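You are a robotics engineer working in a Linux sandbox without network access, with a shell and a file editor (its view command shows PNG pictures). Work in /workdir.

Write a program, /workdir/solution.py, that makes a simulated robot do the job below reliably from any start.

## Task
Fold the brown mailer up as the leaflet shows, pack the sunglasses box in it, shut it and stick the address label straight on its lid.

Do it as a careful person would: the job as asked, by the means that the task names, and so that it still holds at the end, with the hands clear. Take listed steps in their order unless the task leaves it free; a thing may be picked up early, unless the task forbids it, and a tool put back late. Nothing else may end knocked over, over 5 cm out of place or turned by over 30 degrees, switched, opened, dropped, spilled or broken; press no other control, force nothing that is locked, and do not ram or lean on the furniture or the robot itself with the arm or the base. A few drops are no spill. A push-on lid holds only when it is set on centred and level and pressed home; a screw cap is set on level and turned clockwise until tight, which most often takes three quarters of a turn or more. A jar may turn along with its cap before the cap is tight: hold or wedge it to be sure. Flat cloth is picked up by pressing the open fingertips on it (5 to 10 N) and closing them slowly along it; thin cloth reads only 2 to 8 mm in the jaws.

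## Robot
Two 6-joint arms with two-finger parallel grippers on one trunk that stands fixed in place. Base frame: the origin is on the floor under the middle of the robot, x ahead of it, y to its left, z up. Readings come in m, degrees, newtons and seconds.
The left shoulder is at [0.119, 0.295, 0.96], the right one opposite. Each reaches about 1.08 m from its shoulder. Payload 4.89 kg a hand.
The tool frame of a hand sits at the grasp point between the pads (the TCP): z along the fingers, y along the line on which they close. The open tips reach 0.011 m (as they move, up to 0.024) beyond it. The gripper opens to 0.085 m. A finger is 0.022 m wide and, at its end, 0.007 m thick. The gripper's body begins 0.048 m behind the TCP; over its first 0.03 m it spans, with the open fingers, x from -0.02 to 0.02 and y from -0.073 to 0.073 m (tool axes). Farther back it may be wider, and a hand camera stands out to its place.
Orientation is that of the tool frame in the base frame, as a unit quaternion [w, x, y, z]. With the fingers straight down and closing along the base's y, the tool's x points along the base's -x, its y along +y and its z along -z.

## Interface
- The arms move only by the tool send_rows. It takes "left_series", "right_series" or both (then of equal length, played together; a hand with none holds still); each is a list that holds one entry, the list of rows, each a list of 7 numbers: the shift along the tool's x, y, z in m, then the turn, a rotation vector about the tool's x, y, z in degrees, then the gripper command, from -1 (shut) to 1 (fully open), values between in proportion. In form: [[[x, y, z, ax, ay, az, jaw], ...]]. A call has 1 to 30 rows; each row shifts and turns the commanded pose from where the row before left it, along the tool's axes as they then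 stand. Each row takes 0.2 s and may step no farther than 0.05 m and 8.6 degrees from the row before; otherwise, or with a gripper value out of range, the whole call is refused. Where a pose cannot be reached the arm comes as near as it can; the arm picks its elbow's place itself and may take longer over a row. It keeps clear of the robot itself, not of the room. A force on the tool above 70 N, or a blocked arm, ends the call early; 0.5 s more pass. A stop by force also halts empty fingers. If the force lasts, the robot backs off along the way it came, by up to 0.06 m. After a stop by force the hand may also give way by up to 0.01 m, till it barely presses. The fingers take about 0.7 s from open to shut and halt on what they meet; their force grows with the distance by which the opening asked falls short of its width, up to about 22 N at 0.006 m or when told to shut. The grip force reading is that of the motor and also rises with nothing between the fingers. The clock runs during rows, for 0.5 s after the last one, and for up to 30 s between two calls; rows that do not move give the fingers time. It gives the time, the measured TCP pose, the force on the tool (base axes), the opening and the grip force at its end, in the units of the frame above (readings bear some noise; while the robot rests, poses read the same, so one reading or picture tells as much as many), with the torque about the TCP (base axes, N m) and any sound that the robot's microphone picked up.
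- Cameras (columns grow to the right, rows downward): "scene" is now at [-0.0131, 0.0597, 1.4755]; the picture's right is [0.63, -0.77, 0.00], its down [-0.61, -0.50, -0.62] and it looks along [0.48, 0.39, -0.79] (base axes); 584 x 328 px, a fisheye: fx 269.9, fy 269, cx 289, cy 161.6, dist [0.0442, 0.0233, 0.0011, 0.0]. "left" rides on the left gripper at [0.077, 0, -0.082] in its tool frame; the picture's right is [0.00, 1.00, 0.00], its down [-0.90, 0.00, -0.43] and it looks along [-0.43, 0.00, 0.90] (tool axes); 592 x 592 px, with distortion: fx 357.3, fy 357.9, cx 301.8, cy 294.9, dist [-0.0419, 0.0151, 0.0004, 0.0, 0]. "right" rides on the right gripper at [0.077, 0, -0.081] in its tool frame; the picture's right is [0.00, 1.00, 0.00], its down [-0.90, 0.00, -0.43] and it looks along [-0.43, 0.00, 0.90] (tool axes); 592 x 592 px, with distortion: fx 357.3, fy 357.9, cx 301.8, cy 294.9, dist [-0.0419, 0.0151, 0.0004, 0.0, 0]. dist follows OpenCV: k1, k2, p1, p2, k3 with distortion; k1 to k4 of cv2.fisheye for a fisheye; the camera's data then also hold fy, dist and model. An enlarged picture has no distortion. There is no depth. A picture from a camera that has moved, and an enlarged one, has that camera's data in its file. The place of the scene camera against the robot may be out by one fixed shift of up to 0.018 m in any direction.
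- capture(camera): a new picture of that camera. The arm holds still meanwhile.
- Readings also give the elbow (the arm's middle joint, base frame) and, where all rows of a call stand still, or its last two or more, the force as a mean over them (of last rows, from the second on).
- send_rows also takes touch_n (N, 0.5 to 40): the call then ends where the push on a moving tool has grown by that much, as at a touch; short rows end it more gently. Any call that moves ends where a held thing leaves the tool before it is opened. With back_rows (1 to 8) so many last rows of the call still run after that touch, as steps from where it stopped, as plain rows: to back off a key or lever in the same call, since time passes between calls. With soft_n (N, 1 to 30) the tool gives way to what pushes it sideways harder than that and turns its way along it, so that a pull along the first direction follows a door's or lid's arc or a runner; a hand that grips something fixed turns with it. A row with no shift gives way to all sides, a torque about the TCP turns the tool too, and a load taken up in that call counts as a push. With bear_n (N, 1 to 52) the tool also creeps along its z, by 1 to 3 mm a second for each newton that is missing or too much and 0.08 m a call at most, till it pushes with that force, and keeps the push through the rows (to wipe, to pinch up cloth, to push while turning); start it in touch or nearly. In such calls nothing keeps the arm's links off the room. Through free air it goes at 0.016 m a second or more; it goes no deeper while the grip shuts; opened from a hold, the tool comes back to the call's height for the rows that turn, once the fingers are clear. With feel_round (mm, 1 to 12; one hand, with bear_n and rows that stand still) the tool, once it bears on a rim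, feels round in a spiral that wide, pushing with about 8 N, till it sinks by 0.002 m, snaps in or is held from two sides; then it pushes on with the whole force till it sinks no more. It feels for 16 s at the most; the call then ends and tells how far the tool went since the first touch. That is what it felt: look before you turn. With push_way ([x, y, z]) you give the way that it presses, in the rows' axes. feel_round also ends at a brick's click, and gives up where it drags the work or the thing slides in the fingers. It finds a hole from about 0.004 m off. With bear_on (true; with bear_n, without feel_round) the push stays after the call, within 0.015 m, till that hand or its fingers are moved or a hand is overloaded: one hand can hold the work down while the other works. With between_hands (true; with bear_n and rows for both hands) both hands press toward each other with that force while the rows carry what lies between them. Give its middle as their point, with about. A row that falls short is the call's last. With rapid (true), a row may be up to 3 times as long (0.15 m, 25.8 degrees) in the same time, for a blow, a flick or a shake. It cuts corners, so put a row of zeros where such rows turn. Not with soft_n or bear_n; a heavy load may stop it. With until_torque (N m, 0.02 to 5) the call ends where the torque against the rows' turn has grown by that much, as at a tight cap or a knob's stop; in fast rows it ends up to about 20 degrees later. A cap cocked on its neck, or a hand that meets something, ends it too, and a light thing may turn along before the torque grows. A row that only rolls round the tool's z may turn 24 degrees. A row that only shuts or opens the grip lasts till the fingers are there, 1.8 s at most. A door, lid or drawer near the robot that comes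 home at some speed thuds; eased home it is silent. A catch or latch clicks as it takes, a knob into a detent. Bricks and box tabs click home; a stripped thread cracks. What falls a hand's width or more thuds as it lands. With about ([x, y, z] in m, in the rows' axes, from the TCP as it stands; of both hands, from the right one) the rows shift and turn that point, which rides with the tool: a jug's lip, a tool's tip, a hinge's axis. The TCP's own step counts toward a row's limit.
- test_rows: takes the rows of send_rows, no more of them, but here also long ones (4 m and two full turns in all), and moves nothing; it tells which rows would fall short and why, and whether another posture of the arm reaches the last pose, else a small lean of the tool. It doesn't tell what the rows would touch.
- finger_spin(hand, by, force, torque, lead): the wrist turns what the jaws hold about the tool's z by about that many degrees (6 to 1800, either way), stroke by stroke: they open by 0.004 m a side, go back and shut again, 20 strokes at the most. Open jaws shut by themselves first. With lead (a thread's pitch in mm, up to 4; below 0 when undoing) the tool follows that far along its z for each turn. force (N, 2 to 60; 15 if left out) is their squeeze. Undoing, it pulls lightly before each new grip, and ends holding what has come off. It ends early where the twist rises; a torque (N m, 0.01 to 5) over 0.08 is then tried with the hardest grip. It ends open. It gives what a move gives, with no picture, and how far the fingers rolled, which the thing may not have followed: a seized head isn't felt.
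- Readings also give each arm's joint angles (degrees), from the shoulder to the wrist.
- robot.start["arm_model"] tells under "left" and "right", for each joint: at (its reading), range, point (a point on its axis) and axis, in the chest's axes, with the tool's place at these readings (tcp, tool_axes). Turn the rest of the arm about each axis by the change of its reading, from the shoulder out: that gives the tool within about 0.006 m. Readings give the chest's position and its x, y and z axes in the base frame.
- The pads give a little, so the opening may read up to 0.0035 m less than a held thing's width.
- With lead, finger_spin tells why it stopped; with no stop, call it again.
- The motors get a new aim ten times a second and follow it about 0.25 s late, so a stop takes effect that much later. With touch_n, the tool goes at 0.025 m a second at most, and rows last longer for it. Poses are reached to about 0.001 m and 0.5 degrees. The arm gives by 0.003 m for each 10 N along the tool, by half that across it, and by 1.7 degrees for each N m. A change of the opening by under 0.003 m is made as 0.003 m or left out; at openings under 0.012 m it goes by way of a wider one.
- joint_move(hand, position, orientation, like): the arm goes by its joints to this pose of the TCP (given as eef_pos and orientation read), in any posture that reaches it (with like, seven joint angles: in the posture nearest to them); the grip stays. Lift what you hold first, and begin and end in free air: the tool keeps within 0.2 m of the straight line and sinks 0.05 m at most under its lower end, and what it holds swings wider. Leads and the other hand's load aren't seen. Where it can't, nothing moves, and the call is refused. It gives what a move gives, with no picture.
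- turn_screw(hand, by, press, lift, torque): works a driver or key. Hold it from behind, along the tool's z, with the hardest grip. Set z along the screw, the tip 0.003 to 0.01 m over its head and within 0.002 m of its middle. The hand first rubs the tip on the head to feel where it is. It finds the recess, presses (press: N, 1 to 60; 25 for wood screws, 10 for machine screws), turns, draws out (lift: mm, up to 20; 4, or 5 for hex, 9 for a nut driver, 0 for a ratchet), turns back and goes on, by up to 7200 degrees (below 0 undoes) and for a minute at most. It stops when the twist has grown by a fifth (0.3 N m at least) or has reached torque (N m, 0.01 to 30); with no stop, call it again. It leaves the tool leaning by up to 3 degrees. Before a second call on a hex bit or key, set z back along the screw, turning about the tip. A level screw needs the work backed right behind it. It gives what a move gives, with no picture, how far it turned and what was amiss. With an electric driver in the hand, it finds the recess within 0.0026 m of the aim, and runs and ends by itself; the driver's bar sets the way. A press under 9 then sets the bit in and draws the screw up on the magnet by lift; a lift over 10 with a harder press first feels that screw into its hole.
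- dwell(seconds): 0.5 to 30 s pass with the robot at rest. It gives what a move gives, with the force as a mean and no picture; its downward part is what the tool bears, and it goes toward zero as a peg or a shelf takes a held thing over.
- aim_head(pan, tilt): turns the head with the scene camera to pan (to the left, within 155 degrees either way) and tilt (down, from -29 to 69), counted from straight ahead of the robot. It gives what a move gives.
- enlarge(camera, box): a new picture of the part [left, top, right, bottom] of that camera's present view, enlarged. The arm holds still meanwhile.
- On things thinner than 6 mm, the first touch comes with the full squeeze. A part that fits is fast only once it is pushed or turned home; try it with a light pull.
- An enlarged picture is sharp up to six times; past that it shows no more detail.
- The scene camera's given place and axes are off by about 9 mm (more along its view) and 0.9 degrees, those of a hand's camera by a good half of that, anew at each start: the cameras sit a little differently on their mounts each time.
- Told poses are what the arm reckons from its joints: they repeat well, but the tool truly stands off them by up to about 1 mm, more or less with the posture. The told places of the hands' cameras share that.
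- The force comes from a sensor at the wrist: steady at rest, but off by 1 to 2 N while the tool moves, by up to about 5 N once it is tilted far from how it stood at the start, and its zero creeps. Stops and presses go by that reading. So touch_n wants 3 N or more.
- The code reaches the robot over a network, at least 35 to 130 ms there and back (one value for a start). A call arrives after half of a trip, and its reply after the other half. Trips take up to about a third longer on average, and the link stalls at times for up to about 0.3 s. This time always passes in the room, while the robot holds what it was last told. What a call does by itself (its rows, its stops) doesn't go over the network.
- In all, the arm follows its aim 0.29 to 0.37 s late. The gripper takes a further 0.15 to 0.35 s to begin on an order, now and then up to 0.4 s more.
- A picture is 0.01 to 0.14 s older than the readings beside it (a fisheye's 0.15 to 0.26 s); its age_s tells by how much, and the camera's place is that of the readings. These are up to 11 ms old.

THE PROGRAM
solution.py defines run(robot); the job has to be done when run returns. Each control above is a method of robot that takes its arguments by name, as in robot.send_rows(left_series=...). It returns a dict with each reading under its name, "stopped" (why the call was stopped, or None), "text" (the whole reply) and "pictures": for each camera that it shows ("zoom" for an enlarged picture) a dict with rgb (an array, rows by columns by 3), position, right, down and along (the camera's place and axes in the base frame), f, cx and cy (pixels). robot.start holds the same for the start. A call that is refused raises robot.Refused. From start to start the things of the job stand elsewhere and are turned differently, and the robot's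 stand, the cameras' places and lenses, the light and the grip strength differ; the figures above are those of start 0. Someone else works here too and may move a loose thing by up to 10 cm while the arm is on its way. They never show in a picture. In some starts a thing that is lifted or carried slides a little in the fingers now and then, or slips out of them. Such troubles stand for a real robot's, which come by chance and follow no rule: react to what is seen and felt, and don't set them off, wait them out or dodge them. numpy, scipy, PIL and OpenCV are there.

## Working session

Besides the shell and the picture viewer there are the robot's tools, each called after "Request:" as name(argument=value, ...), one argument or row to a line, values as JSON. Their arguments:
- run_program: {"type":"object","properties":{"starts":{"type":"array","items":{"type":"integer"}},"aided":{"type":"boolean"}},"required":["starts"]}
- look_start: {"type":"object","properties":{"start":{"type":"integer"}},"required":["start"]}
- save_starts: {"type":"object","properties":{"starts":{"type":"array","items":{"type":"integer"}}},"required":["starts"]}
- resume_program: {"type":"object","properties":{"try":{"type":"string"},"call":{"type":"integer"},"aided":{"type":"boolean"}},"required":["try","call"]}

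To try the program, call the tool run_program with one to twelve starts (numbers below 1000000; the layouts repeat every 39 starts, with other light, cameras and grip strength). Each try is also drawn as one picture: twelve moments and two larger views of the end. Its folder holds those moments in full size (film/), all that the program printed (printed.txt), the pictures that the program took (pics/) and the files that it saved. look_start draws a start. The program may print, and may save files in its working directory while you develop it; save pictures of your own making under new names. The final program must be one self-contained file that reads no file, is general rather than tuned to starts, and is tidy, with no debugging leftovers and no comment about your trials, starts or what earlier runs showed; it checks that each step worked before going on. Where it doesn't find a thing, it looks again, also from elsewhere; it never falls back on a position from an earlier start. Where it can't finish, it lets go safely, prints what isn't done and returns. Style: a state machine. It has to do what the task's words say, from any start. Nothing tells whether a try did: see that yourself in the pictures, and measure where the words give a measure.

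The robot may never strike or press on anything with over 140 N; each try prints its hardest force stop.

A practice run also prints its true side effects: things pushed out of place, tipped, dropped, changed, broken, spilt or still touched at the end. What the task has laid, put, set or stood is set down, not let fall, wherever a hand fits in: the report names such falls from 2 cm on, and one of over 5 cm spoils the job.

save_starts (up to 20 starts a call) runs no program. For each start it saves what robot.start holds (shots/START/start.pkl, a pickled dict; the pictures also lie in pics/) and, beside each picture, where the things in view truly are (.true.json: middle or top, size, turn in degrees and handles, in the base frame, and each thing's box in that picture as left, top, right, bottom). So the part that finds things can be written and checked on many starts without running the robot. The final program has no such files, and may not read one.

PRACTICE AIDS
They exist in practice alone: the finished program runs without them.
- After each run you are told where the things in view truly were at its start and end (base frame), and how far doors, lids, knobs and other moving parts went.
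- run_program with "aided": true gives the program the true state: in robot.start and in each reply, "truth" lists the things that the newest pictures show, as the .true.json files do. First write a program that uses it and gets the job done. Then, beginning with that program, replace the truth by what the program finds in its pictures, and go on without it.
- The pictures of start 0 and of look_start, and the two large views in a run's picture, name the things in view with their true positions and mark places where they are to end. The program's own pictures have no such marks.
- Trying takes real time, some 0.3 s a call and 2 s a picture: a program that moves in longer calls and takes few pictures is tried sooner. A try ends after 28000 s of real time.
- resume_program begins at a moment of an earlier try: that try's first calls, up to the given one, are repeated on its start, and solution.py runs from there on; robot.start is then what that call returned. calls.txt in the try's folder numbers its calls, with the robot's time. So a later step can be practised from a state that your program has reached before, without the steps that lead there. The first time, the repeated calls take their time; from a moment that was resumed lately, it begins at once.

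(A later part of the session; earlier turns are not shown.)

```bash
cd /workdir && cat src/c_vision.py
```

```text
# ---------------------------------------------------------------- pictures

# Colours are (lightness, warmth, greenness) in logarithms, counted from the colour of the card.
GREY = np.array([0.04, -0.47, -0.04])
COLOUR_TESTS = {
    'brown': lambda light, warm, green: [(warm + 0.28) / 0.1],
    'blue': lambda light, warm, green: [(-0.62 - warm) / 0.08, (0.07 - green) / 0.05, (light + 0.9) / 0.15],
    'teal': lambda light, warm, green: [(green - 0.06) / 0.06, (-0.6 - warm) / 0.1],
    'pale': lambda light, warm, green: [(warm + 0.6) / 0.1, (-0.22 - warm) / 0.1, (light + 0.45) / 0.2],
    'dark': lambda light, warm, green: [(-0.65 - light) / 0.15, (0.08 - green) / 0.05],
}
BALL = np.array([way / length(way) for way in np.indices((3, 3, 3)).reshape(3, -1).T - 1 if way.any()])


class Camera:
    """A lens at a place.  Its error is a shift and a turn in its own axes."""

    def __init__(self, name, picture, error):
        self.name, self.error = name, error
        self.position = np.array(picture['position']) * 1000
        self.axes = np.array([picture['right'], picture['down'], picture['along']]).T
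        self.focal = np.array([picture['f'], picture.get('fy', picture['f'])])
        self.middle = np.array([picture['cx'], picture['cy']])
        self.size = np.array(picture['rgb'].shape[1::-1])
        self.fisheye = picture.get('model') == 'fisheye'
        self.bulge = picture.get('dist', (0, 0))[:2]

    def local(self, points):
        seen = (points - self.position) @ self.axes
        return seen - self.error[:3] - np.cross(np.radians(self.error[3:]), seen)

    def pixels(self, local):
        flat = local[..., :2] / np.maximum(local[..., 2:], 1)
        if any(self.bulge):
            radius = np.linalg.norm(flat, axis=-1, keepdims=True) + 1e-9
            angle = np.arctan(radius) if self.fisheye else radius
            square = np.minimum(angle, 1.5) ** 2
            flat = flat * angle / radius * (1 + self.bulge[0] * square + self.bulge[1] * square ** 2)
        return np.clip(flat * self.focal + self.middle - 0.5, -5000, 5000)

    def fill(self, canvas, local):
        """Paint what a convex solid covers."""
        ahead = local[local[:, 2] > 15]
        if len(ahead) > 2:
            cv2.fillConvexPoly(canvas, cv2.convexHull(np.round(self.pixels(ahead)).astype(np.int32)), 1)


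class View(Camera):
    """A picture, together with the parts of it that the arms may hide."""

    def __init__(self, name, picture, error, tint, rods):
        super().__init__(name, picture, error)
        red, green, blue = np.log(cv2.GaussianBlur(picture['rgb'].astype(np.float32), (0, 0), 1) + 6).transpose(2, 0, 1)
        self.colour = np.dstack([(red + green + blue) / 3, red - blue, green - (red + blue) / 2])
        self.tint, self.maps = tint, {}
        self.hidden = np.zeros(red.shape, np.uint8)
        for one, other, radius in rods:
            joints = np.linspace(one, other, 5)
            for piece in zip(joints, joints[1:]):
                self.fill(self.hidden, self.local(np.concatenate([end + BALL * radius for end in piece])))

    def evidence(self, kind):
        """For each pixel: 1 where it has this colour, -1 where it has not, 0 where there is no telling."""
        if kind not in self.maps:
            colour = (self.colour - self.tint).astype(np.float32).transpose(2, 0, 1)
            match = np.clip(np.min(COLOUR_TESTS[kind](*colour), axis=0), -1, 1)
            unclear = self.hidden > 0
            if kind in ('brown', 'teal'):
                unclear = (unclear | (colour[0] < -0.75)) & (match < 0)
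            self.maps[kind] = np.where(unclear, np.float32(0), match)
        return self.maps[kind]

    def colours(self, local):
        """The colours at those of the points that nothing hides."""
        pixels = self.pixels(local)
        column, row = pixels[((pixels > 0) & (pixels < self.size)).all(axis=1)].astype(int).T
        return self.colour[row, column][self.hidden[row, column] == 0]

    def read(self, kind, local):
        column, row = np.moveaxis(self.pixels(local), -1, 0)
        return map_coordinates(self.evidence(kind), [row, column], order=1)

    def contrast(self, kind, points, normals, depth):
        """The evidence a little inside and a little outside of an outline."""
        return self.read(kind, points - normals * depth), self.read(kind, points + normals * depth)

    def edges(self, kind, points, normals, reach):
        """How far along each normal the thing ends, and how plainly."""
        step, window = reach / 8, 4
        steps = np.arange(-8 - window, 8 + window) + 0.5
        outside = np.maximum(-self.read(kind, points[:, None] + normals[:, None] * steps[:, None] * step), 0)
        sums = np.cumsum(np.pad(outside, ((0, 0), (1, 0))), axis=1)
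        before, after = sums[:, window:-window] - sums[:, :-2 * window], sums[:, 2 * window:] - sums[:, window:-window]
        places = np.arange(-8, 9)
        rows, best = np.arange(len(points)), np.argmax(after - before - 0.08 * abs(places), axis=1)
        before, after = before[rows, best], after[rows, best]
        found = (places[best] + np.clip(window - after - before, -1, 1)) * step
        inside = np.max([self.read(kind, points + normals * (found - depth)[:, None]) for depth in (2.5, 5)], axis=0)
        return found, np.clip(2 * (after - before) / window - 0.8, 0, 1) * np.clip(inside, 0, 1)

    def cover(self, kind, solids):
        """The evidence summed over all that the solids cover, in square mm."""
        canvas, local = np.zeros_like(self.hidden), self.local(solids)
        for solid in local:
            self.fill(canvas, solid.reshape(-1, 3))
        return self.evidence(kind)[canvas > 0].sum() * (local[..., 2].mean() / self.focal[0]) ** 2


def outline(solids, spacing, room):
    """Points on the outline of convex prisms, as a camera at the origin sees them with this much room outside.

    Gives a function that makes the points from the prisms' corners, and the outward normals.
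    """
    count = solids.shape[2]
    ring = np.arange(count)
    first, second = np.r_[ring, ring + count, ring], np.r_[np.roll(ring, 1), np.roll(ring, 1) + count, ring + count]
    corners = solids.reshape(len(solids), -1, 3)
    normals = np.cross(corners[:, first], corners[:, second])
    sizes = np.linalg.norm(normals, axis=-1)
    normals /= sizes[..., None] + 1e-9
    heights = normals @ corners.transpose(0, 2, 1)
    below, above = heights.max(axis=-1) < 1e-3, heights.min(axis=-1) > -1e-3
    rim = (below | above) & (sizes > 1e-3)
    normals[above] *= -1
    solid, edge = np.nonzero(rim)
    distance = np.linalg.norm(corners[solid, first[edge]] + corners[solid, second[edge]], axis=-1) / 2
    numbers = np.round(sizes[rim] / distance / spacing).astype(int)
    part = np.concatenate([(np.arange(number) + 0.5) / max(number, 1) for number in numbers])[:, None]
    solid, edge = np.repeat(solid, numbers), np.repeat(edge, numbers)

    def place(prisms):
        ends = prisms.reshape(corners.shape)
        return ends[solid, first[edge]] * (1 - part) + ends[solid, second[edge]] * part

    outward, covered = normals[solid, edge], np.zeros(len(part), bool)
    for depth in (2.5, room / 2, room):
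        beyond = normals @ (place(solids) + outward * depth).T
        covered |= (np.where(rim[..., None], beyond, -1).max(axis=1) < 1).any(axis=0)
    solid, edge, part = solid[~covered], edge[~covered], part[~covered]
    return place, outward[~covered]


def search(parts, views, frame, span, turns, step=8):
    """The frame within a span, at one of these turns, in which a thing's outline shows best."""
    offsets = np.arange(-span, span + 1, step)
    shifts = np.array([(x, y, 0) for x in offsets for y in offsets], float)

    def scores(outlines, shifts, most):
        total = np.zeros(len(shifts))
        for view, kind, points, normals in outlines:
            chosen = np.unique(np.linspace(0, len(points) - 1, most).astype(int))
            moved = points[chosen] + (shifts @ view.axes)[:, None]
            total += np.subtract(*view.contrast(kind, moved, normals[chosen], step)).mean(axis=1)
        return total

    options = []
    for turn in turns:
        outlines = []
        for view in views:
            for kind, solids in parts.items():
                local = view.local(frame.moved(turn=turn).out(solids))
                place, normals = outline(local, 10, 2 * step)
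                outlines += [(view, kind, place(local), normals)] * (len(normals) > 0)
        likely = shifts[np.argsort(-scores(outlines, shifts, 14))[:60]]
        total = scores(outlines, likely, 100)
        options.append((total.max(), turn, *likely[total.argmax()]))
    _, turn, *shift = max(options)
    return Frame(frame.centre + shift, frame.yaw + turn)


def support(kind, solids, views):
    """The share of a thing's outline, where it can be seen, that the pictures bear out."""
    agreeing, visible = 0, 10
    for view in views:
        local = view.local(solids)
        place, normals = outline(local, 5, 8)
        points = place(local)
        inside, outside = view.contrast(kind, points, normals, 3 + points[:, 2:] / view.focal[0])
        agreeing += np.sum((inside > 0) & (outside < 0))
        visible += np.sum((inside != 0) & (outside != 0))
    return agreeing / visible


class FreeMap:
    """Where the table top is bare, or the floor lies below."""

    cell, origin = 4.0, np.array([-900, -280, 0])

    def __init__(self, bench, views, known):
        self.bench = bench
        row, column = np.indices((200, 240))
        points = self.origin + np.dstack([column, row, 0 * row]) * self.cell
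        bare = np.max([view.read('blue', view.local(bench.out(points))) for view in views], axis=0) > 0.5
        cells = (bare | (points[..., 1] < 12)).astype(np.uint8)
        for corners in known:
            cv2.fillPoly(cells, [self.cell_of(corners).astype(np.int32)], 1)
        self.cells = cv2.morphologyEx(cells, cv2.MORPH_CLOSE, np.ones((5, 5), np.uint8)) > 0

    def cell_of(self, points):
        return (self.bench.into(points) - self.origin)[..., :2] / self.cell


# ---------------------------------------------------------------- finding things

CAMERAS = ('left', 'right', 'scene')
MOUNTING = np.diag([3, 3, 6, 0.3, 0.3, 0.3] * 2 + [10, 10, 14, 0.7, 0.7, 0.7]) ** 2
WOBBLE = np.diag([0.6, 0.6, 0.6, 0.06, 0.06, 0.06] * 3) ** 2
REACHES = (24, 16, 10, 6, 4, 4)
PLAIN = 0.85
PASSABLE = 0.55
BOX_PARTS = {'teal': BOX}
FEEDER_PARTS = {'pale': LABEL + UP * LABEL_CREASE[2], 'dark': FEEDER}
Fit = namedtuple('Fit', 'values share camera_change camera_doubt')


class Eyes:
    """The three cameras.  Things are found by fitting their outlines to the colour edges in all pictures at once."""

    def __init__(self, rig):
        self.rig = rig
        self.errors, self.doubt = np.zeros((3, 6)), MOUNTING
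        self.tints = {name: np.zeros(3) for name in CAMERAS}
        self.cameras = {name: Camera(name, rig.readings['pictures'][name], error) for name, error in zip(CAMERAS, self.errors)}
        self.mounts = {}
        for hand in rig.hands:
            (position, axes), camera = hand.measured(), self.cameras[hand.name]
            self.mounts[hand.name] = hand, (camera.position - position) @ axes, axes.T @ camera.axes

    # -- taking pictures

    def view(self, name, picture):
        rods = [rod for hand in self.rig.hands for rod in hand.shape(own_camera=hand.name == name)]
        return View(name, picture, self.cameras[name].error, self.tints[name], rods)

    def around(self, solids, margin=110, names=CAMERAS):
        """Enlarged pictures of some solids and their surroundings, from each camera that faces them."""
        points, views = solids.reshape(-1, 3), []
        for name in names:
            camera = self.cameras[name]
            if name in self.mounts:
                hand, place, turn = self.mounts[name]
                position, axes = hand.measured()
                camera.position, camera.axes = position + axes @ place, axes @ turn
            local = camera.local(points)
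            pixels = camera.pixels(local)
            if np.mean(((pixels > 0) & (pixels < camera.size)).all(axis=1)) > 0.1:
                pixels = camera.pixels(np.concatenate([local + way * margin for way in (U, -U, V, -V)]))
                box = np.clip([pixels.min(axis=0), pixels.max(axis=0)], 0, camera.size)
                reply = self.rig.robot.enlarge(camera=name, box=[int(side) for side in box.ravel()])
                views.append(self.view(name, reply['pictures']['zoom']))
        return views

    def face(self, place):
        """Turn the head toward a place and take a picture."""
        way = place - self.cameras['scene'].position
        tilt = np.degrees(np.arctan2(-way[2], length(way[:2])))
        self.rig.robot.aim_head(pan=float(bearing(way)), tilt=float(np.clip(tilt, 0, 65)))
        picture = self.rig.robot.capture(camera='scene')['pictures']['scene']
        self.cameras['scene'] = Camera('scene', picture, self.cameras['scene'].error)
        return self.view('scene', picture)

    # -- fitting

    def fit(self, kind, shape, spreads, views, reaches=REACHES, first_errors=None):
        """The values, near zero by their spreads, for which the solids of shape(values) fit the pictures.

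        The cameras' errors are fitted along with them, and so is a margin that blur adds to every outline.
        """
        count, known = len(spreads), self.errors.copy()
        prior = block_diag(np.diag(np.array(spreads, float) ** -2), np.linalg.inv(self.doubt + WOBBLE), 2)
        if first_errors is not None:
            self.errors[:] = first_errors
        state = np.r_[np.zeros(count), (self.errors - known).ravel(), 0]
        for reach in reaches:
            solids = shape(state[:count])
            slopes = [(shape(state[:count] + nudge) - solids) * 10 for nudge in np.eye(count) / 10]
            rows, offsets, weights = [np.zeros((0, len(state)))], [[]], [[]]
            for view in views:
                local = view.local(solids)
                place, normals = outline(local, 5, reach)
                points, first = place(local), count + 6 * CAMERAS.index(view.name)
                found, plainness = view.edges(kind, points, normals, reach)
                row = np.zeros((len(points), len(state)))
                row[:, :count] = np.transpose([np.sum(place(slope) @ view.axes * normals, axis=1) for slope in slopes])
                row[:, first:first + 6] = np.c_[-normals, np.radians(np.cross(normals, points))]
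                row[:, -1] = grain = points[:, 2] / view.focal[0]
                rows.append(row)
                offsets.append(found - state[-1] * grain)
                weights.append(plainness / 2 / (1 + grain ** 2))
            rows, offsets, weights = (np.concatenate(lot) for lot in (rows, offsets, weights))
            change, tolerance = np.zeros(len(state)), reach * 2
            for _ in range(5):
                weighted = rows.T * weights / (1 + ((offsets - rows @ change) / tolerance) ** 2) ** 2
                information = weighted @ rows + prior
                change = np.linalg.solve(information, weighted @ offsets - prior @ state)
                tolerance = max(tolerance / 2, reach / 3)
            state += change
            self.errors[:] = known + state[count:-1].reshape(3, 6)
        share = support(kind, shape(state[:count]), views)
        self.errors[:] = known
        return Fit(state[:count], share, state[count:-1], np.linalg.inv(information)[count:-1, count:-1])

    def learn(self, fit):
        """Keep that part of the cameras' fitted errors which lies in their mounts."""
        gain = self.doubt @ np.linalg.inv(self.doubt + WOBBLE)
        self.errors += (gain @ fit.camera_change).reshape(3, 6)
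        self.doubt = self.doubt + gain @ (fit.camera_doubt - self.doubt - WOBBLE) @ gain.T

    def locate(self, parts, frame, views, spreads=(), turn=30):
        """Fit a thing where it is expected and, unless it shows plainly there, also where it may have been put.

        parts(bends) gives its solids by their colour; the first colour is fitted.
        """
        unbent = parts(np.zeros(len(spreads)))
        kind = next(iter(unbent))

        def settle(start):
            fit = self.fit(kind, lambda v: start.moved(*v[:3]).out(parts(v[3:])[kind]), (20, 20, 8, *spreads), views)
            return start.moved(*fit.values[:3]), fit

        frame_here, here = settle(frame)
        if here.share < PLAIN:
            frame_there, there = settle(search(unbent, views, frame, 120, range(-turn, turn + 1, 6)))
            if there.share > here.share + 0.05:
                return frame_there, there
        return frame_here, here

    def rigid(self, name, parts, frame, views=None, turn=30):
        views = views or self.around(frame.out(np.concatenate(list(parts.values()))))
        frame, fit = self.locate(lambda bends: parts, frame, views, turn=turn)
        if fit.share < PASSABLE:
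            raise Lost(f'the {name} is not to be seen')
        return frame

    # -- the first survey

    def find_blank(self):
        """Find the flat blank with the head's camera, turning the head until it shows."""
        for aside in (0, 450, -450):
            view = self.face(np.array([650, aside, TABLE_HEIGHT]))
            self.tints['scene'][:] = np.median(view.colour[(view.colour[..., 0] > 4) & (view.hidden == 0)], axis=0) - GREY
            frame = search({'brown': BLANK}, [view], Frame((650, 0), 0), 600, range(0, 360, 6), step=12)
            frame, fit = self.locate(lambda bends: {'brown': BLANK}, frame, [view], turn=0)
            if fit.share > PASSABLE:
                self.face(frame.centre)
                return frame
        raise Lost('the mailer is not to be seen')

    def calibrate(self, views, frame):
        """Learn each camera's tint and error from pictures of the flat blank; the first camera leads."""
        self.errors[:], self.doubt = 0, MOUNTING
        guess, middle = np.zeros((3, 6)), np.array([(u, v, CARD) for u in range(-50, 51, 10) for v in range(-40, 181, 10)])
        for name in dict.fromkeys(view.name for view in views):
            own = [view for view in views if view.name == name]
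            colours = np.concatenate([view.colours(view.local(frame.out(middle))) for view in own])
            if len(colours) < 50:
                raise Lost(f'the {name} camera does not see the mailer')
            self.tints[name][:] = np.median(colours, axis=0)
            seeming = search({'brown': BLANK}, own, frame, 96, range(-9, 10, 3))
            frame = seeming if name == views[0].name else frame
            guess[CAMERAS.index(name), :3] = (frame.centre - seeming.centre) @ own[0].axes
        fit = self.fit('brown', lambda v: frame.moved(*v).out(BLANK), (20, 20, 8), views, (24,) + REACHES, guess)
        self.learn(fit)
        frame = frame.moved(*fit.values)
        if min(support('brown', frame.out(BLANK), [view]) for view in views if view.name != 'scene') < PASSABLE:
            raise Lost('the pictures of the mailer do not agree')
        return frame

    def bench(self, views, blank):
        """The frame at the table's front right corner: where the blue of its top ends in two straight lines."""
        points = blank.out([(x, y, 0) for x in range(-700, 701, 7) for y in range(-700, 701, 7)])
        votes = sum(view.read('blue', view.local(points)) for view in views)
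        points, options = points[votes > 1.5], []
        if len(points) < 500:
            raise Lost('the table top is not to be seen')
        for turn in np.arange(-60, 60, 0.5):
            frame = Frame(blank.centre, bearing(blank.centre) - 90 + turn)
            x, y, _ = frame.into(points).T
            right, front = np.percentile(x, 99.7), np.percentile(y, 0.3)
            options.append((np.sum(x > right - 20) + np.sum(y < front + 20), frame.moved(right, front)))
        guess = max(options, key=lambda option: option[0])[1]
        return guess.moved(*self.fit('blue', lambda v: guess.moved(*v).out(TABLE), (20, 20, 8), views).values)

    def find_box(self, views, bench):
        return self.box(search(BOX_PARTS, views, bench.moved(-350, 150), 400, range(0, 180, 10), step=10), views)

    def find_feeder(self, views, bench):
        return self.feeder(search(FEEDER_PARTS, views, bench.moved(-350, 200), 360, range(0, 360, 12), step=7), views)

    # -- later looks

    def box(self, frame, views=None):
        return self.rigid('sunglasses box', BOX_PARTS, frame, views, turn=60)

    def feeder(self, frame, views=None):
        return self.rigid('label', FEEDER_PARTS, frame, views)

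    def mailer(self, frame, folds, doubtful=(), names=CAMERAS):
        """The mailer's frame and the angles of its creases; the doubtful ones are tried over their whole range."""
        views = self.around(frame.out(mailer_plates(folds)), names=names)
        locked = [side for side in SIDES if folds['inner', side] > 80]
        spreads = [0.3 if name[1] in locked and name[0] != 'wing' else 5 if abs(folds[name]) > 5 else 2.5 for name in CREASES]

        def settle(frame, folds):
            def bent(bends):
                return {name: folds[name] + bend for name, bend in zip(CREASES, bends)}

            frame, fit = self.locate(lambda bends: {'brown': mailer_plates(bent(bends))}, frame, views, spreads)
            return frame, bent(fit.values[3:]), fit

        frame, folds, fit = settle(frame, folds)
        for name in doubtful:
            def merit(angle):
                solids = frame.out(mailer_plates({**folds, name: angle}))
                return sum(view.cover('brown', solids) for view in views)

            angle = max(range(-60 if 'ear' in name[0] else 0, 121, 6), key=merit)
            if abs(angle - folds[name]) > 10 and merit(angle) > merit(folds[name]) + 500:
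                frame, folds, fit = settle(frame, {**folds, name: angle})
        if fit.share < PASSABLE:
            raise Lost('the mailer is not to be seen')
        if fit.share > PLAIN:
            self.learn(fit)
        return frame, folds

    def posed(self, name, kind, solids, place, axes, spreads, sideways=(0,), names=CAMERAS):
        """Where a thing off the table is, given where it should be: its place and its axes in the base frame."""
        def pose(values):
            return place + axes @ values[:3], axes @ turned(values[3:])

        def shape(values):
            origin, turn = pose(values)
            return origin + solids @ turn.T

        views, options = self.around(shape(np.zeros(6)), 50, names), []
        for start in (np.r_[shift, np.zeros(5)] for shift in sideways):
            fit = self.fit(kind, lambda values: shape(start + values), spreads, views, REACHES[1:])
            options.append((fit.share, start + fit.values))
        share, values = max(options, key=lambda option: option[0])
        if share < PASSABLE:
            raise Lost(f'the {name} is not where it should be')
        return pose(values)

    def shows(self, kind, points):
        """The greatest share of these points that has a colour in any one picture."""
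        return max((np.mean(view.read(kind, view.local(points)) > 0) for view in self.around(points, 30)), default=0)
```

```bash
cd /workdir && sed -n 1,480p src/d_job.py
```

```text
# ---------------------------------------------------------------- paths of the fingers

def pushing(crease, flat, upright, radius, angles, pose):
    """Waypoints that push a flap round its crease; it points along flat at 0 degrees and along upright at 90."""
    waypoints = []
    for angle in angles:
        now = pose(angle) if callable(pose) else pose
        along, face = flat * cosd(angle) + upright * sind(angle), upright * cosd(angle) - flat * sind(angle)
        depth = CARD / 2 + abs(face @ tool_axes(now)[:, :2]) @ (11, 7)
        waypoints.append((crease + along * radius - face * depth, now))
    return waypoints


def raising(crease, flat, size, overlap, angles, pose):
    """Waypoints that carry a flap's free edge on the fingers' side, then push with their tips once it is steeper."""
    waypoints = []
    for angle in angles:
        now = pose(angle) if callable(pose) else pose
        across, closing, forward = tool_axes(now).T
        along, face = flat * cosd(angle) + UP * sind(angle), UP * cosd(angle) - flat * sind(angle)
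        if forward @ face < 0:
            edge = crease + along * size - face * (CARD / 2 + 7 * abs(closing @ face))
            waypoints.append((edge - 11 * np.sign(across @ face) * across + forward * overlap, now))
        else:
            waypoints += pushing(crease, flat, UP, size - overlap, [angle], now)
    return waypoints


def sloping(angle):
    """The way along a sheet that rises toward the front at this angle."""
    return np.array([0, -cosd(angle), sind(angle)])


def label_pose(slope, skew):
    """Jaws that hold such a sheet by its faces, the wrist swung to the left in its plane by skew."""
    forward = sind(skew) * U - cosd(skew) * sloping(slope)
    across = cosd(skew) * U + sind(skew) * sloping(slope)
    return attitude_of(np.c_[across, np.cross(forward, across), forward], 0)


def astride_tuck(lid, tuck, reach):
    """A point on the outside of the lid near its front edge, and one on the outside of the tuck flap."""
    def along(angle):
        return np.array([0, -sind(angle), cosd(angle)])

    corner = np.array([0, 59, 64.2]) + 114.9 * along(lid)
    return (corner - 30 * along(lid) + CARD / 2 * along(lid - 90),
            corner + reach * along(lid + tuck) + CARD / 2 * along(lid + tuck - 90))


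# ---------------------------------------------------------------- the job

# Working places in the bench frame, whose origin is the table's front right corner.
OVERHANG_PLACE = (-470, 35)
SIDE_PLACE = (-485, 101)
PACKING_PLACE = (-444, 180)
PICKING_ZONES = {'left': ((-215, 55), (-160, 95)), 'right': ((-225, 55), (-215, 95))}
BLANK_ROOM = -217

FIRST_STATE = 'survey'
STAGING = {**dict.fromkeys(('lift_back', 'raise_back', 'raise_front'), 'align'),
           **dict.fromkeys(('fold_ears', 'raise_side', 'roll_side', 'crease_tuck', 'fold_wing'), 'present_side'),
           **dict.fromkeys(('fetch_box', 'shut'), 'face_front')}
TASKS = (('folding the mailer', 'fetch_box'), ('packing the sunglasses box', 'shut'), ('shutting the mailer', 'peel_label'),
         ('sticking the label on', 'done'))
VIEWPOINTS = ((-85, 470), (0, 520), (85, 470))
UPRIGHT = 86
BOX_GRIP = 52
GRIP_DEPTH = 14
LABEL_PLACE = np.array([15.0, 1.5, 65.0])
PINCH_SIDEWAYS = -35.0


class Job:
    """The state machine.  Each state is a method that does one step, checks it and names the next state.

    A state that meets trouble leads to recover, from there to the state that lays the mailer ready, and back.
    """

    def __init__(self, robot):
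        self.rig = Rig(robot)
        self.eyes = Eyes(self.rig)
        self.near = self.far = self.bench = self.free = None
        self.mailer = self.station = self.box = self.feeder = None
        self.folds = dict.fromkeys(CREASES, 0)
        self.step, self.side = FIRST_STATE, 0
        self.pinch = self.load = self.skew = None

    def work(self):
        state, visits = FIRST_STATE, Counter()
        while state != 'done':
            visits[state, self.side] += 1
            if visits[state, self.side] > (8 if state == 'recover' else 5):
                return self.give_up(visits)
            if state != 'recover' and state not in STAGING.values():
                self.step = state
            try:
                state = getattr(self, state)()
            except (Trouble, self.rig.robot.Refused) as trouble:
                print(f'{state}: {trouble}')
                state = 'recover'
        print('The mailer is folded, packed, shut and labelled.')

    def staged(self, step):
        """Go on to a step by way of the state that lays the mailer ready for it."""
        self.step = step
        return STAGING.get(step, step)

    # -- trouble

    def free_hands(self):
        """Let go of the mailer and back away from it; the sunglasses box or the label stays in the hand."""
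        self.pinch = None
        if self.load == 'box' and self.near.width < BOX_GRIP + 0.7:
            self.load = None
        for hand in (self.far, self.near):
            hand.lead_with()
            hand.resync()
            hand.carrying = False
            if hand.tip[2] < 250:
                if not (self.load and hand is self.near):
                    hand.grip(min(FULL_GAP, hand.gap + 14), wait=0.4)
                hand.withdraw(200)

    def recover(self):
        """Free the hands, find the things again and take the interrupted step up anew."""
        if self.step == 'survey':
            for hand in self.rig.hands:
                hand.resync()
                hand.fly((self.rig.frame.into(hand.shoulder + (340, 0, 80)), attitude(hand.pose[0] - self.rig.frame.yaw)))
            return 'survey'
        self.free_hands()
        self.stand_off()
        if self.load:
            return 'pack' if self.load == 'box' else 'stick_label'
        side = self.side
        doubtful = {'lift_back': ['back'], 'raise_back': ['back'], 'raise_front': ['front'], 'shut': ['lid', 'tuck'],
                    'fold_ears': [('front ear', side), ('back ear', side)], 'crease_tuck': ['tuck'], 'fold_wing': [('wing', side)],
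                    'raise_side': [('outer', side), ('top', side)], 'roll_side': [('outer', side), ('top', side), ('inner', side)]}
        self.seek(self.mailer.centre, lambda: self.measure(*doubtful.get(self.step, ())))
        if self.step in ('make_room', 'fetch_box', 'pick_box', 'pack'):
            if self.step == 'pack' and self.packed():
                return self.staged('shut')
            self.box = self.seek(self.box.centre, lambda: self.eyes.find_box(self.eyes.around(self.bench.out(WORK_AREA)), self.bench))
            return self.staged('make_room' if self.step == 'make_room' else 'fetch_box')
        if self.step in ('peel_label', 'stick_label'):
            self.feeder = self.seek(self.feeder.centre, lambda: self.eyes.feeder(self.feeder))
            return 'peel_label'
        if self.step == 'lift_back' and self.folds['back'] > 20:
            return self.staged('raise_back')
        if self.step == 'roll_side' and self.folds['top', side] < 20:
            return self.staged('raise_side')
        return self.staged(self.step)

    def give_up(self, visits):
        reached = {state for state, _ in visits}
        print('Not done:', ', '.join(task for task, following in TASKS if following not in reached))
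        if self.bench is None:
            return
        try:
            self.free_hands()
            if self.load == 'box':
                hand, self.rig.frame = self.near, self.bench
                place = np.array([*PICKING_ZONES[hand.name][0], 0])
                hand.fly(hand.above(280), (place + UP * 280, attitude(hand.easiest(0, 180))), (place + UP * 60,))
                hand.feel((place + UP * 5,))
                hand.grip(FULL_GAP, wait=0.6)
                hand.withdraw(200)
        except (Trouble, self.rig.robot.Refused) as trouble:
            print(f'The hands could not be cleared: {trouble}')

    # -- looking

    def place_mailer(self, frame):
        self.mailer = self.rig.frame = frame

    def measure(self, *doubtful):
        """Measure the mailer's place and creases afresh; tell how far off it was."""
        names = CAMERAS if self.pinch is None else (self.far.name, 'scene')
        frame, self.folds = self.eyes.mailer(self.mailer, self.folds, doubtful, names)
        distance, turn = self.mailer.offset(frame)
        self.place_mailer(frame)
        return distance + 3 * turn

    def look(self, *doubtful):
        """Measure in the middle of a step, which cannot go on if the mailer has moved far."""
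        if self.measure(*doubtful) > 30:
            raise Trouble('the mailer has moved')

    def displaced(self):
        distance, turn = self.mailer.offset(self.station)
        return distance > 22 or turn > 7

    def hover(self, hand, *waypoints, anywhere=False):
        """Fly to a place over the mailer and look from there, following it if it has been moved."""
        for _ in range(4):
            hand.fly(*waypoints)
            still = self.measure() < 15
            if not anywhere and self.displaced():
                break
            if still:
                return
            waypoints = hand.above(self.height() + 20), (at_height(waypoints[-1][0], self.height() + 20),), waypoints[-1]
        raise Trouble('the mailer has been moved')

    def height(self):
        """A height at which the fingertips pass over all of the mailer and the things beside it."""
        return max(130, mailer_plates(self.folds)[..., 2].max() + 20)

    def hold_down(self, hand, place, pose, force=30):
        hand.lead_with()
        self.hover(hand, (place + wristward(pose) * 130, pose, 0))
        hand.pin(place, pose, force=force)
        self.look()

    def stand_off(self):
        """Take the far hand out of the way, to where it sees the mailer; only the left one has room to swing out."""
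        hand, self.rig.frame = self.far, self.mailer
        toward = bearing(self.mailer.into(hand.shoulder)) - (24 if hand.side < 0 else 0)
        hand.fly(hand.above(200), hand.sighting(UP * 40, 660, attitude(toward, 40, toward)), step=45)

    def sight(self, place, swing, distance):
        """Bring the near hand's camera over a place in the base frame."""
        hand, target = self.near, self.rig.frame.into(place)
        home = bearing(self.rig.frame.into(hand.shoulder) - target)
        hand.fly(hand.above(300), hand.sighting(target, distance, attitude(home + swing, 8, home)), step=45)

    def seek(self, place, find):
        """Look at a place from one side after another, keeping clear of the wall, until a thing is found."""
        x, y, _ = self.bench.into(place)
        for swing, distance in VIEWPOINTS[1:] + VIEWPOINTS[:1]:
            self.sight(self.bench.out((min(x, -340), max(y, 100), 40)), swing, distance)
            try:
                return find()
            except Lost as lost:
                print(f'{lost}; looking again')
        raise Trouble('looking from other sides did not help')

    def survey(self):
        """Find the blank, calibrate the cameras on it, then find the table's corner and the other things."""
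        self.place_mailer(self.eyes.find_blank())
        self.near, self.far = sorted(self.rig.hands, key=lambda hand: length(hand.shoulder - self.mailer.centre))
        self.stand_off()
        blank, views = self.mailer.out(BLANK), []
        for viewpoint in VIEWPOINTS:
            self.sight(self.mailer.out(V * 70), *viewpoint)
            views += self.eyes.around(blank, 300, (self.near.name, 'scene'))
        views += self.eyes.around(blank, 200, [self.far.name])
        self.place_mailer(self.eyes.calibrate(views, self.mailer))
        self.bench = bench = self.eyes.bench(views, self.mailer)

        def find_things():
            fresh = self.eyes.around(bench.out(WORK_AREA), 50)
            views.extend(fresh)
            return self.eyes.find_box(fresh, bench), self.eyes.find_feeder(fresh, bench)

        self.box, self.feeder = self.seek(bench.centre, find_things)
        known = [*self.mailer.out(BLANK[:, 0]), self.box.out(BOX[0, 0] * 1.15), self.feeder.out(FEEDER_BERTH)]
        self.free = FreeMap(bench, views, known)
        return 'make_room'

    # -- laying the blank ready

    def over_box(self, waypoint):
        """Fly to a waypoint that depends on the box's top and look; tell whether the box is where it was thought."""
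        hand, self.rig.frame = self.near, self.bench
        hand.lead_with()
        hand.fly(hand.above(self.height() + 20), waypoint(self.box_top()))
        before, self.box = self.box, self.eyes.box(self.box)
        return before.offset(self.box)[0] < 12

    def box_top(self):
        return self.bench.into(self.box.out(UP * BOX_SIZE[2]))

    def shove_box(self, shift):
        """Slide the sunglasses box over the table under a fingertip, unless it is found to have been moved."""
        hand = self.near
        pose, last_pose = (attitude(300, 33, 205),) * 2 if hand.side > 0 else (attitude(240, 12, 225), attitude(240))
        if self.over_box(lambda top: (top + wristward(pose) * max(200, self.height()), pose, 0)):
            hand.land(self.box_top(), pose, height=30, force=4)
            hand.press(9)
            hand.press(9, (hand.tip + at_height(shift, 0) * 1.1, last_pose), step=8)
            hand.withdraw(235)
            self.box = self.eyes.box(Frame(self.box.centre + self.bench.axes @ at_height(shift, 0), self.box.yaw))

    def make_room(self):
        """Get the sunglasses box out of the blank's way."""
        left, front, _ = self.bench.into(self.box.out(BOX[0, 0])).min(axis=0)
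        if left > BLANK_ROOM - 5:
            return self.staged('lift_back')
        self.shove_box((BLANK_ROOM + 12 - left, max(0, 24 - front)))
        return 'make_room'

    def align(self):
        """Turn and slide the blank until its front wall sticks out over the table's edge."""
        self.station = goal = self.bench.moved(*OVERHANG_PLACE)
        self.rig.frame, raised = self.mailer, self.folds['back'] > 15
        for _ in range(20):
            distance, turn = self.mailer.offset(goal)
            if distance < 6 and turn < (4 if raised else 1.5):
                return self.step
            if raised:
                turn, place = wrap(goal.yaw - self.mailer.yaw) * (distance < 20 and turn >= 4), goal.centre
            else:
                others = [self.box.out(BOX[0, 0]), self.feeder.out(FEEDER_BERTH)]
                turn, place = next_move(self.mailer, goal, self.free, others)
            if turn:
                self.turn_blank(turn, raised)
            else:
                self.slide_blank(place, raised)
            self.measure()
        raise Trouble('the blank does not come to lie at the table\'s edge')

    def over_blank(self, spot, pose):
        """Bring the near hand over a spot; tell whether the blank is still where it was."""
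        hand, before = self.near, self.mailer
        hand.lead_with()
        over = spot + wristward(pose) * self.height()
        self.hover(hand, hand.above(self.height()), (over, pose, 0), anywhere=True)
        return before.offset(self.mailer)[0] < 15

    def slide_blank(self, place, raised):
        """Drag the blank under a fingertip, which slips on it by about a sixth of the way."""
        hand, spot = self.near, np.array([0, 20 if raised else 35, CARD])
        pose = attitude(270, 23, 270 + 38 * hand.side) if raised else attitude(hand.pose[0] - self.mailer.yaw)
        if self.over_blank(spot, pose):
            way = at_height(self.mailer.into(place), 0)
            hand.land(spot, pose, height=65 if raised else 25)
            hand.press(15)
            hand.press(15, (hand.tip + way * (1.2 + 4 / length(way)),), step=8)
            hand.withdraw()
            self.place_mailer(self.mailer.moved(*way[:2]))

    def turn_blank(self, turn, raised):
        """Push the tuck flap sideways or, once that is off the table, the right side flap."""
        hand, way = self.near, np.sign(turn)
        if raised:
            spot, aside, pivot, camera = np.array([215, -way * 65, 0.5]), -way * 15 * V, np.array([-45, 20, 0]), 0
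        else:
            spot, aside, pivot = np.array([way * 94, 256, 0.5]), way * 15 * U, BLANK_PIVOT
            camera = hand.easiest(turn / 2, turn / 2 + 180) - turn / 2
        if self.over_blank(spot + aside, attitude(camera)):
            hand.fly((spot + aside + UP * 12,))
            swing = [(pivot + turned(UP * angle) @ (spot - pivot), attitude(camera + angle)) for angle in arc(0, turn, step=3)]
            hand.move((spot + aside,), *swing, step=8)
            clear = swing[-1][0] + turned(UP * turn) @ aside / 2
            hand.fly((clear,), (clear + UP * 150,))
            self.place_mailer(self.mailer.swung(pivot, turn))

    # -- front and back walls

    def lift_back(self):
        """Tip the blank over the table's edge, get a finger under the tuck flap and break the back crease."""
        hand, helper, side = self.near, self.far, self.near.side
        outward = 90 - 55 * side
        pose, way = attitude(outward + 180, 42, outward), heading(outward)
        helper_pose, seesaw = attitude(270, 25, 270 - 45 * side), np.array([-25 * side, -85, CARD])

        def lifting(*angles):
            return raising(np.array([80 * side, 59, CARD / 2]), V, 217, 20, arc(*angles, step=6), pose)

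        under = at_height(lifting(9, 9)[0][0] - way * 4, 11)
        hand.lead_with()
        helper.lead_with()
        hand.fly(hand.above(150), (under + way * 30 + UP * 120, pose, 0))
        self.hover(helper, (seesaw + wristward(helper_pose) * 150, helper_pose, 0))
        hand.fly((under + way * 30 + UP * 120,), (under + way * 40,))
        helper.fly((seesaw + UP * 15,))
        self.look()
        helper.move((seesaw - UP * 13,), step=4, wait=0.4)
        hand.move((under,), step=12)
        helper.fly((seesaw + UP * 30,), step=6)
        helper.pin(np.array([0, 25, CARD]), helper_pose, height=35)
        hand.move(*lifting(9, 68), step=15, wait=0.4)
        hand.fly(*lifting(68, 18), step=25)
        hand.fly((hand.tip + way * 40,))
        helper.withdraw(100)
        self.folds['back'] = 32
        self.look('back')
        if self.folds['back'] < 20:
            raise Trouble('the back wall did not come up')
        return 'raise_back'

    def raise_back(self):
        """Fold the back wall far over, so that it springs back to upright."""
        hand, helper, side = self.near, self.far, self.near.side
        crease = np.array([30 * side, 59, CARD / 2])

        def pose(angle):
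            return attitude(270, np.interp(angle, (30, 70), (20, 14)), np.interp(angle, (60, 120), (90, 90 - 50 * side)))

        def by_tuck(*angles):
            return raising(crease, V, 237, 22, arc(*angles, step=6), pose)

        def by_wall(radius, *angles):
            return pushing(crease, V, UP, radius, arc(*angles), pose)

        self.hold_down(helper, np.array([-185 * side, 0, CARD]), attitude(270, 15, 270 - 45 * side))
        start = min(self.folds['back'] - 12, 70)
        place, first_pose = by_tuck(start, start)[0]
        hand.lead_with()
        if hand.tip[1] < 200:
            hand.fly(hand.above(280), (at_height(place + V * 60, 280), first_pose, 0), (place + V * 60,))
        else:
            hand.fly((hand.tip + V * 30,))
        hand.fly((place + V * 10, first_pose))
        for _ in range(3):
            hand.move(*by_tuck(start, 125), *by_wall(120, 135, 135), *by_wall(48, 135, 135), step=20, wait=0.4)
            for _ in range(2):
                hand.move(*by_wall(48, 135, 166), step=6, wait=8)
                hand.move(*by_wall(48, 166, 125), step=10)
            start = 66
            hand.move(*by_wall(215, 125, 125), *by_tuck(125, start), step=25, wait=0.6)
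            self.folds.update({'back': 92, ('back ear', -1): -40, ('back ear', 1): -40})
            self.look('back')
            if self.folds['back'] >= UPRIGHT:
                break
        hand.fly((hand.tip + (0, 15, 70),), ((side * 60, 100, 310),), ((side * 60, 0, 320),))
        helper.withdraw()
        if self.folds['back'] < UPRIGHT - 6:
            raise Trouble('the back wall does not stay up')
        return 'raise_front'

    def raise_front(self):
        hand, helper, side = self.far, self.near, self.near.side
        outward = 270 - 16 * side

        def pose(angle):
            return attitude(outward + 180, np.interp(angle, (20, 80), (32, 40)), outward)

        def folding(*angles):
            return raising(np.array([-45 * side, -59, CARD / 2]), -V, 63, 16, arc(*angles, step=10), pose)

        start = np.clip(self.folds['front'] - 10, 0, 66)
        under = folding(start, start)[0][0] - UP * 8
        hand.lead_with()
        hand.fly((under + (-60 * side, -40, 170), pose(start), 0))
        self.hold_down(helper, np.array([65 * side, 27, CARD]), attitude(270, 23, 270 + 38 * side))
        hand.fly((under + (0, -25, 60),), (under - V * 25,), (under,))
        for _ in range(3):
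            hand.move(*folding(start, 166), step=10, wait=8)
            hand.move(*folding(166, 110, 166), step=10, wait=8)
            start = 62
            hand.move(*folding(166, start), step=12, wait=0.6)
            self.folds.update({'front': 89, ('front ear', -1): -18, ('front ear', 1): -18})
            self.look('front')
            if self.folds['front'] >= UPRIGHT - 4:
                break
        hand.fly((hand.tip + (0, -40, 100),))
        self.stand_off()
        helper.withdraw()
        if self.folds['front'] < UPRIGHT - 10:
            raise Trouble('the front wall does not stay up')
        self.side = -side
        return self.staged('fold_ears')

    # -- holding and turning the mailer

    def take_hold(self):
        """Pinch the front wall with the near hand, away from the side that is to be worked on."""
        hand = self.near
        spot, pose = np.array([-self.side * 48, -59, 29.0]), sided(self.side, 0, 14, 0)
        hand.lead_with()
        self.hover(hand, hand.above(150), (spot + (self.side * 8, -45, 110), pose, 40), anywhere=True)
        hand.fly((spot + (self.side * 8, -6, 52),))
        self.look()
        if hand.feel((spot + (self.side * 4, -2, 35),), (spot,), force=8):
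            raise Trouble('the fingers met the front wall from above')
        hand.grip(0)
        if not 1.2 < hand.width < 6:
            raise Trouble('the front wall is not between the fingers')
        self.pinch = pose
        if self.mailer.offset(self.station)[0] > 22:
            self.carry(Frame(self.station.centre, self.mailer.yaw))

    def let_go(self):
        hand, spot = self.near, self.near.tip
        hand.move((spot + UP,))
        hand.grip(30)
```

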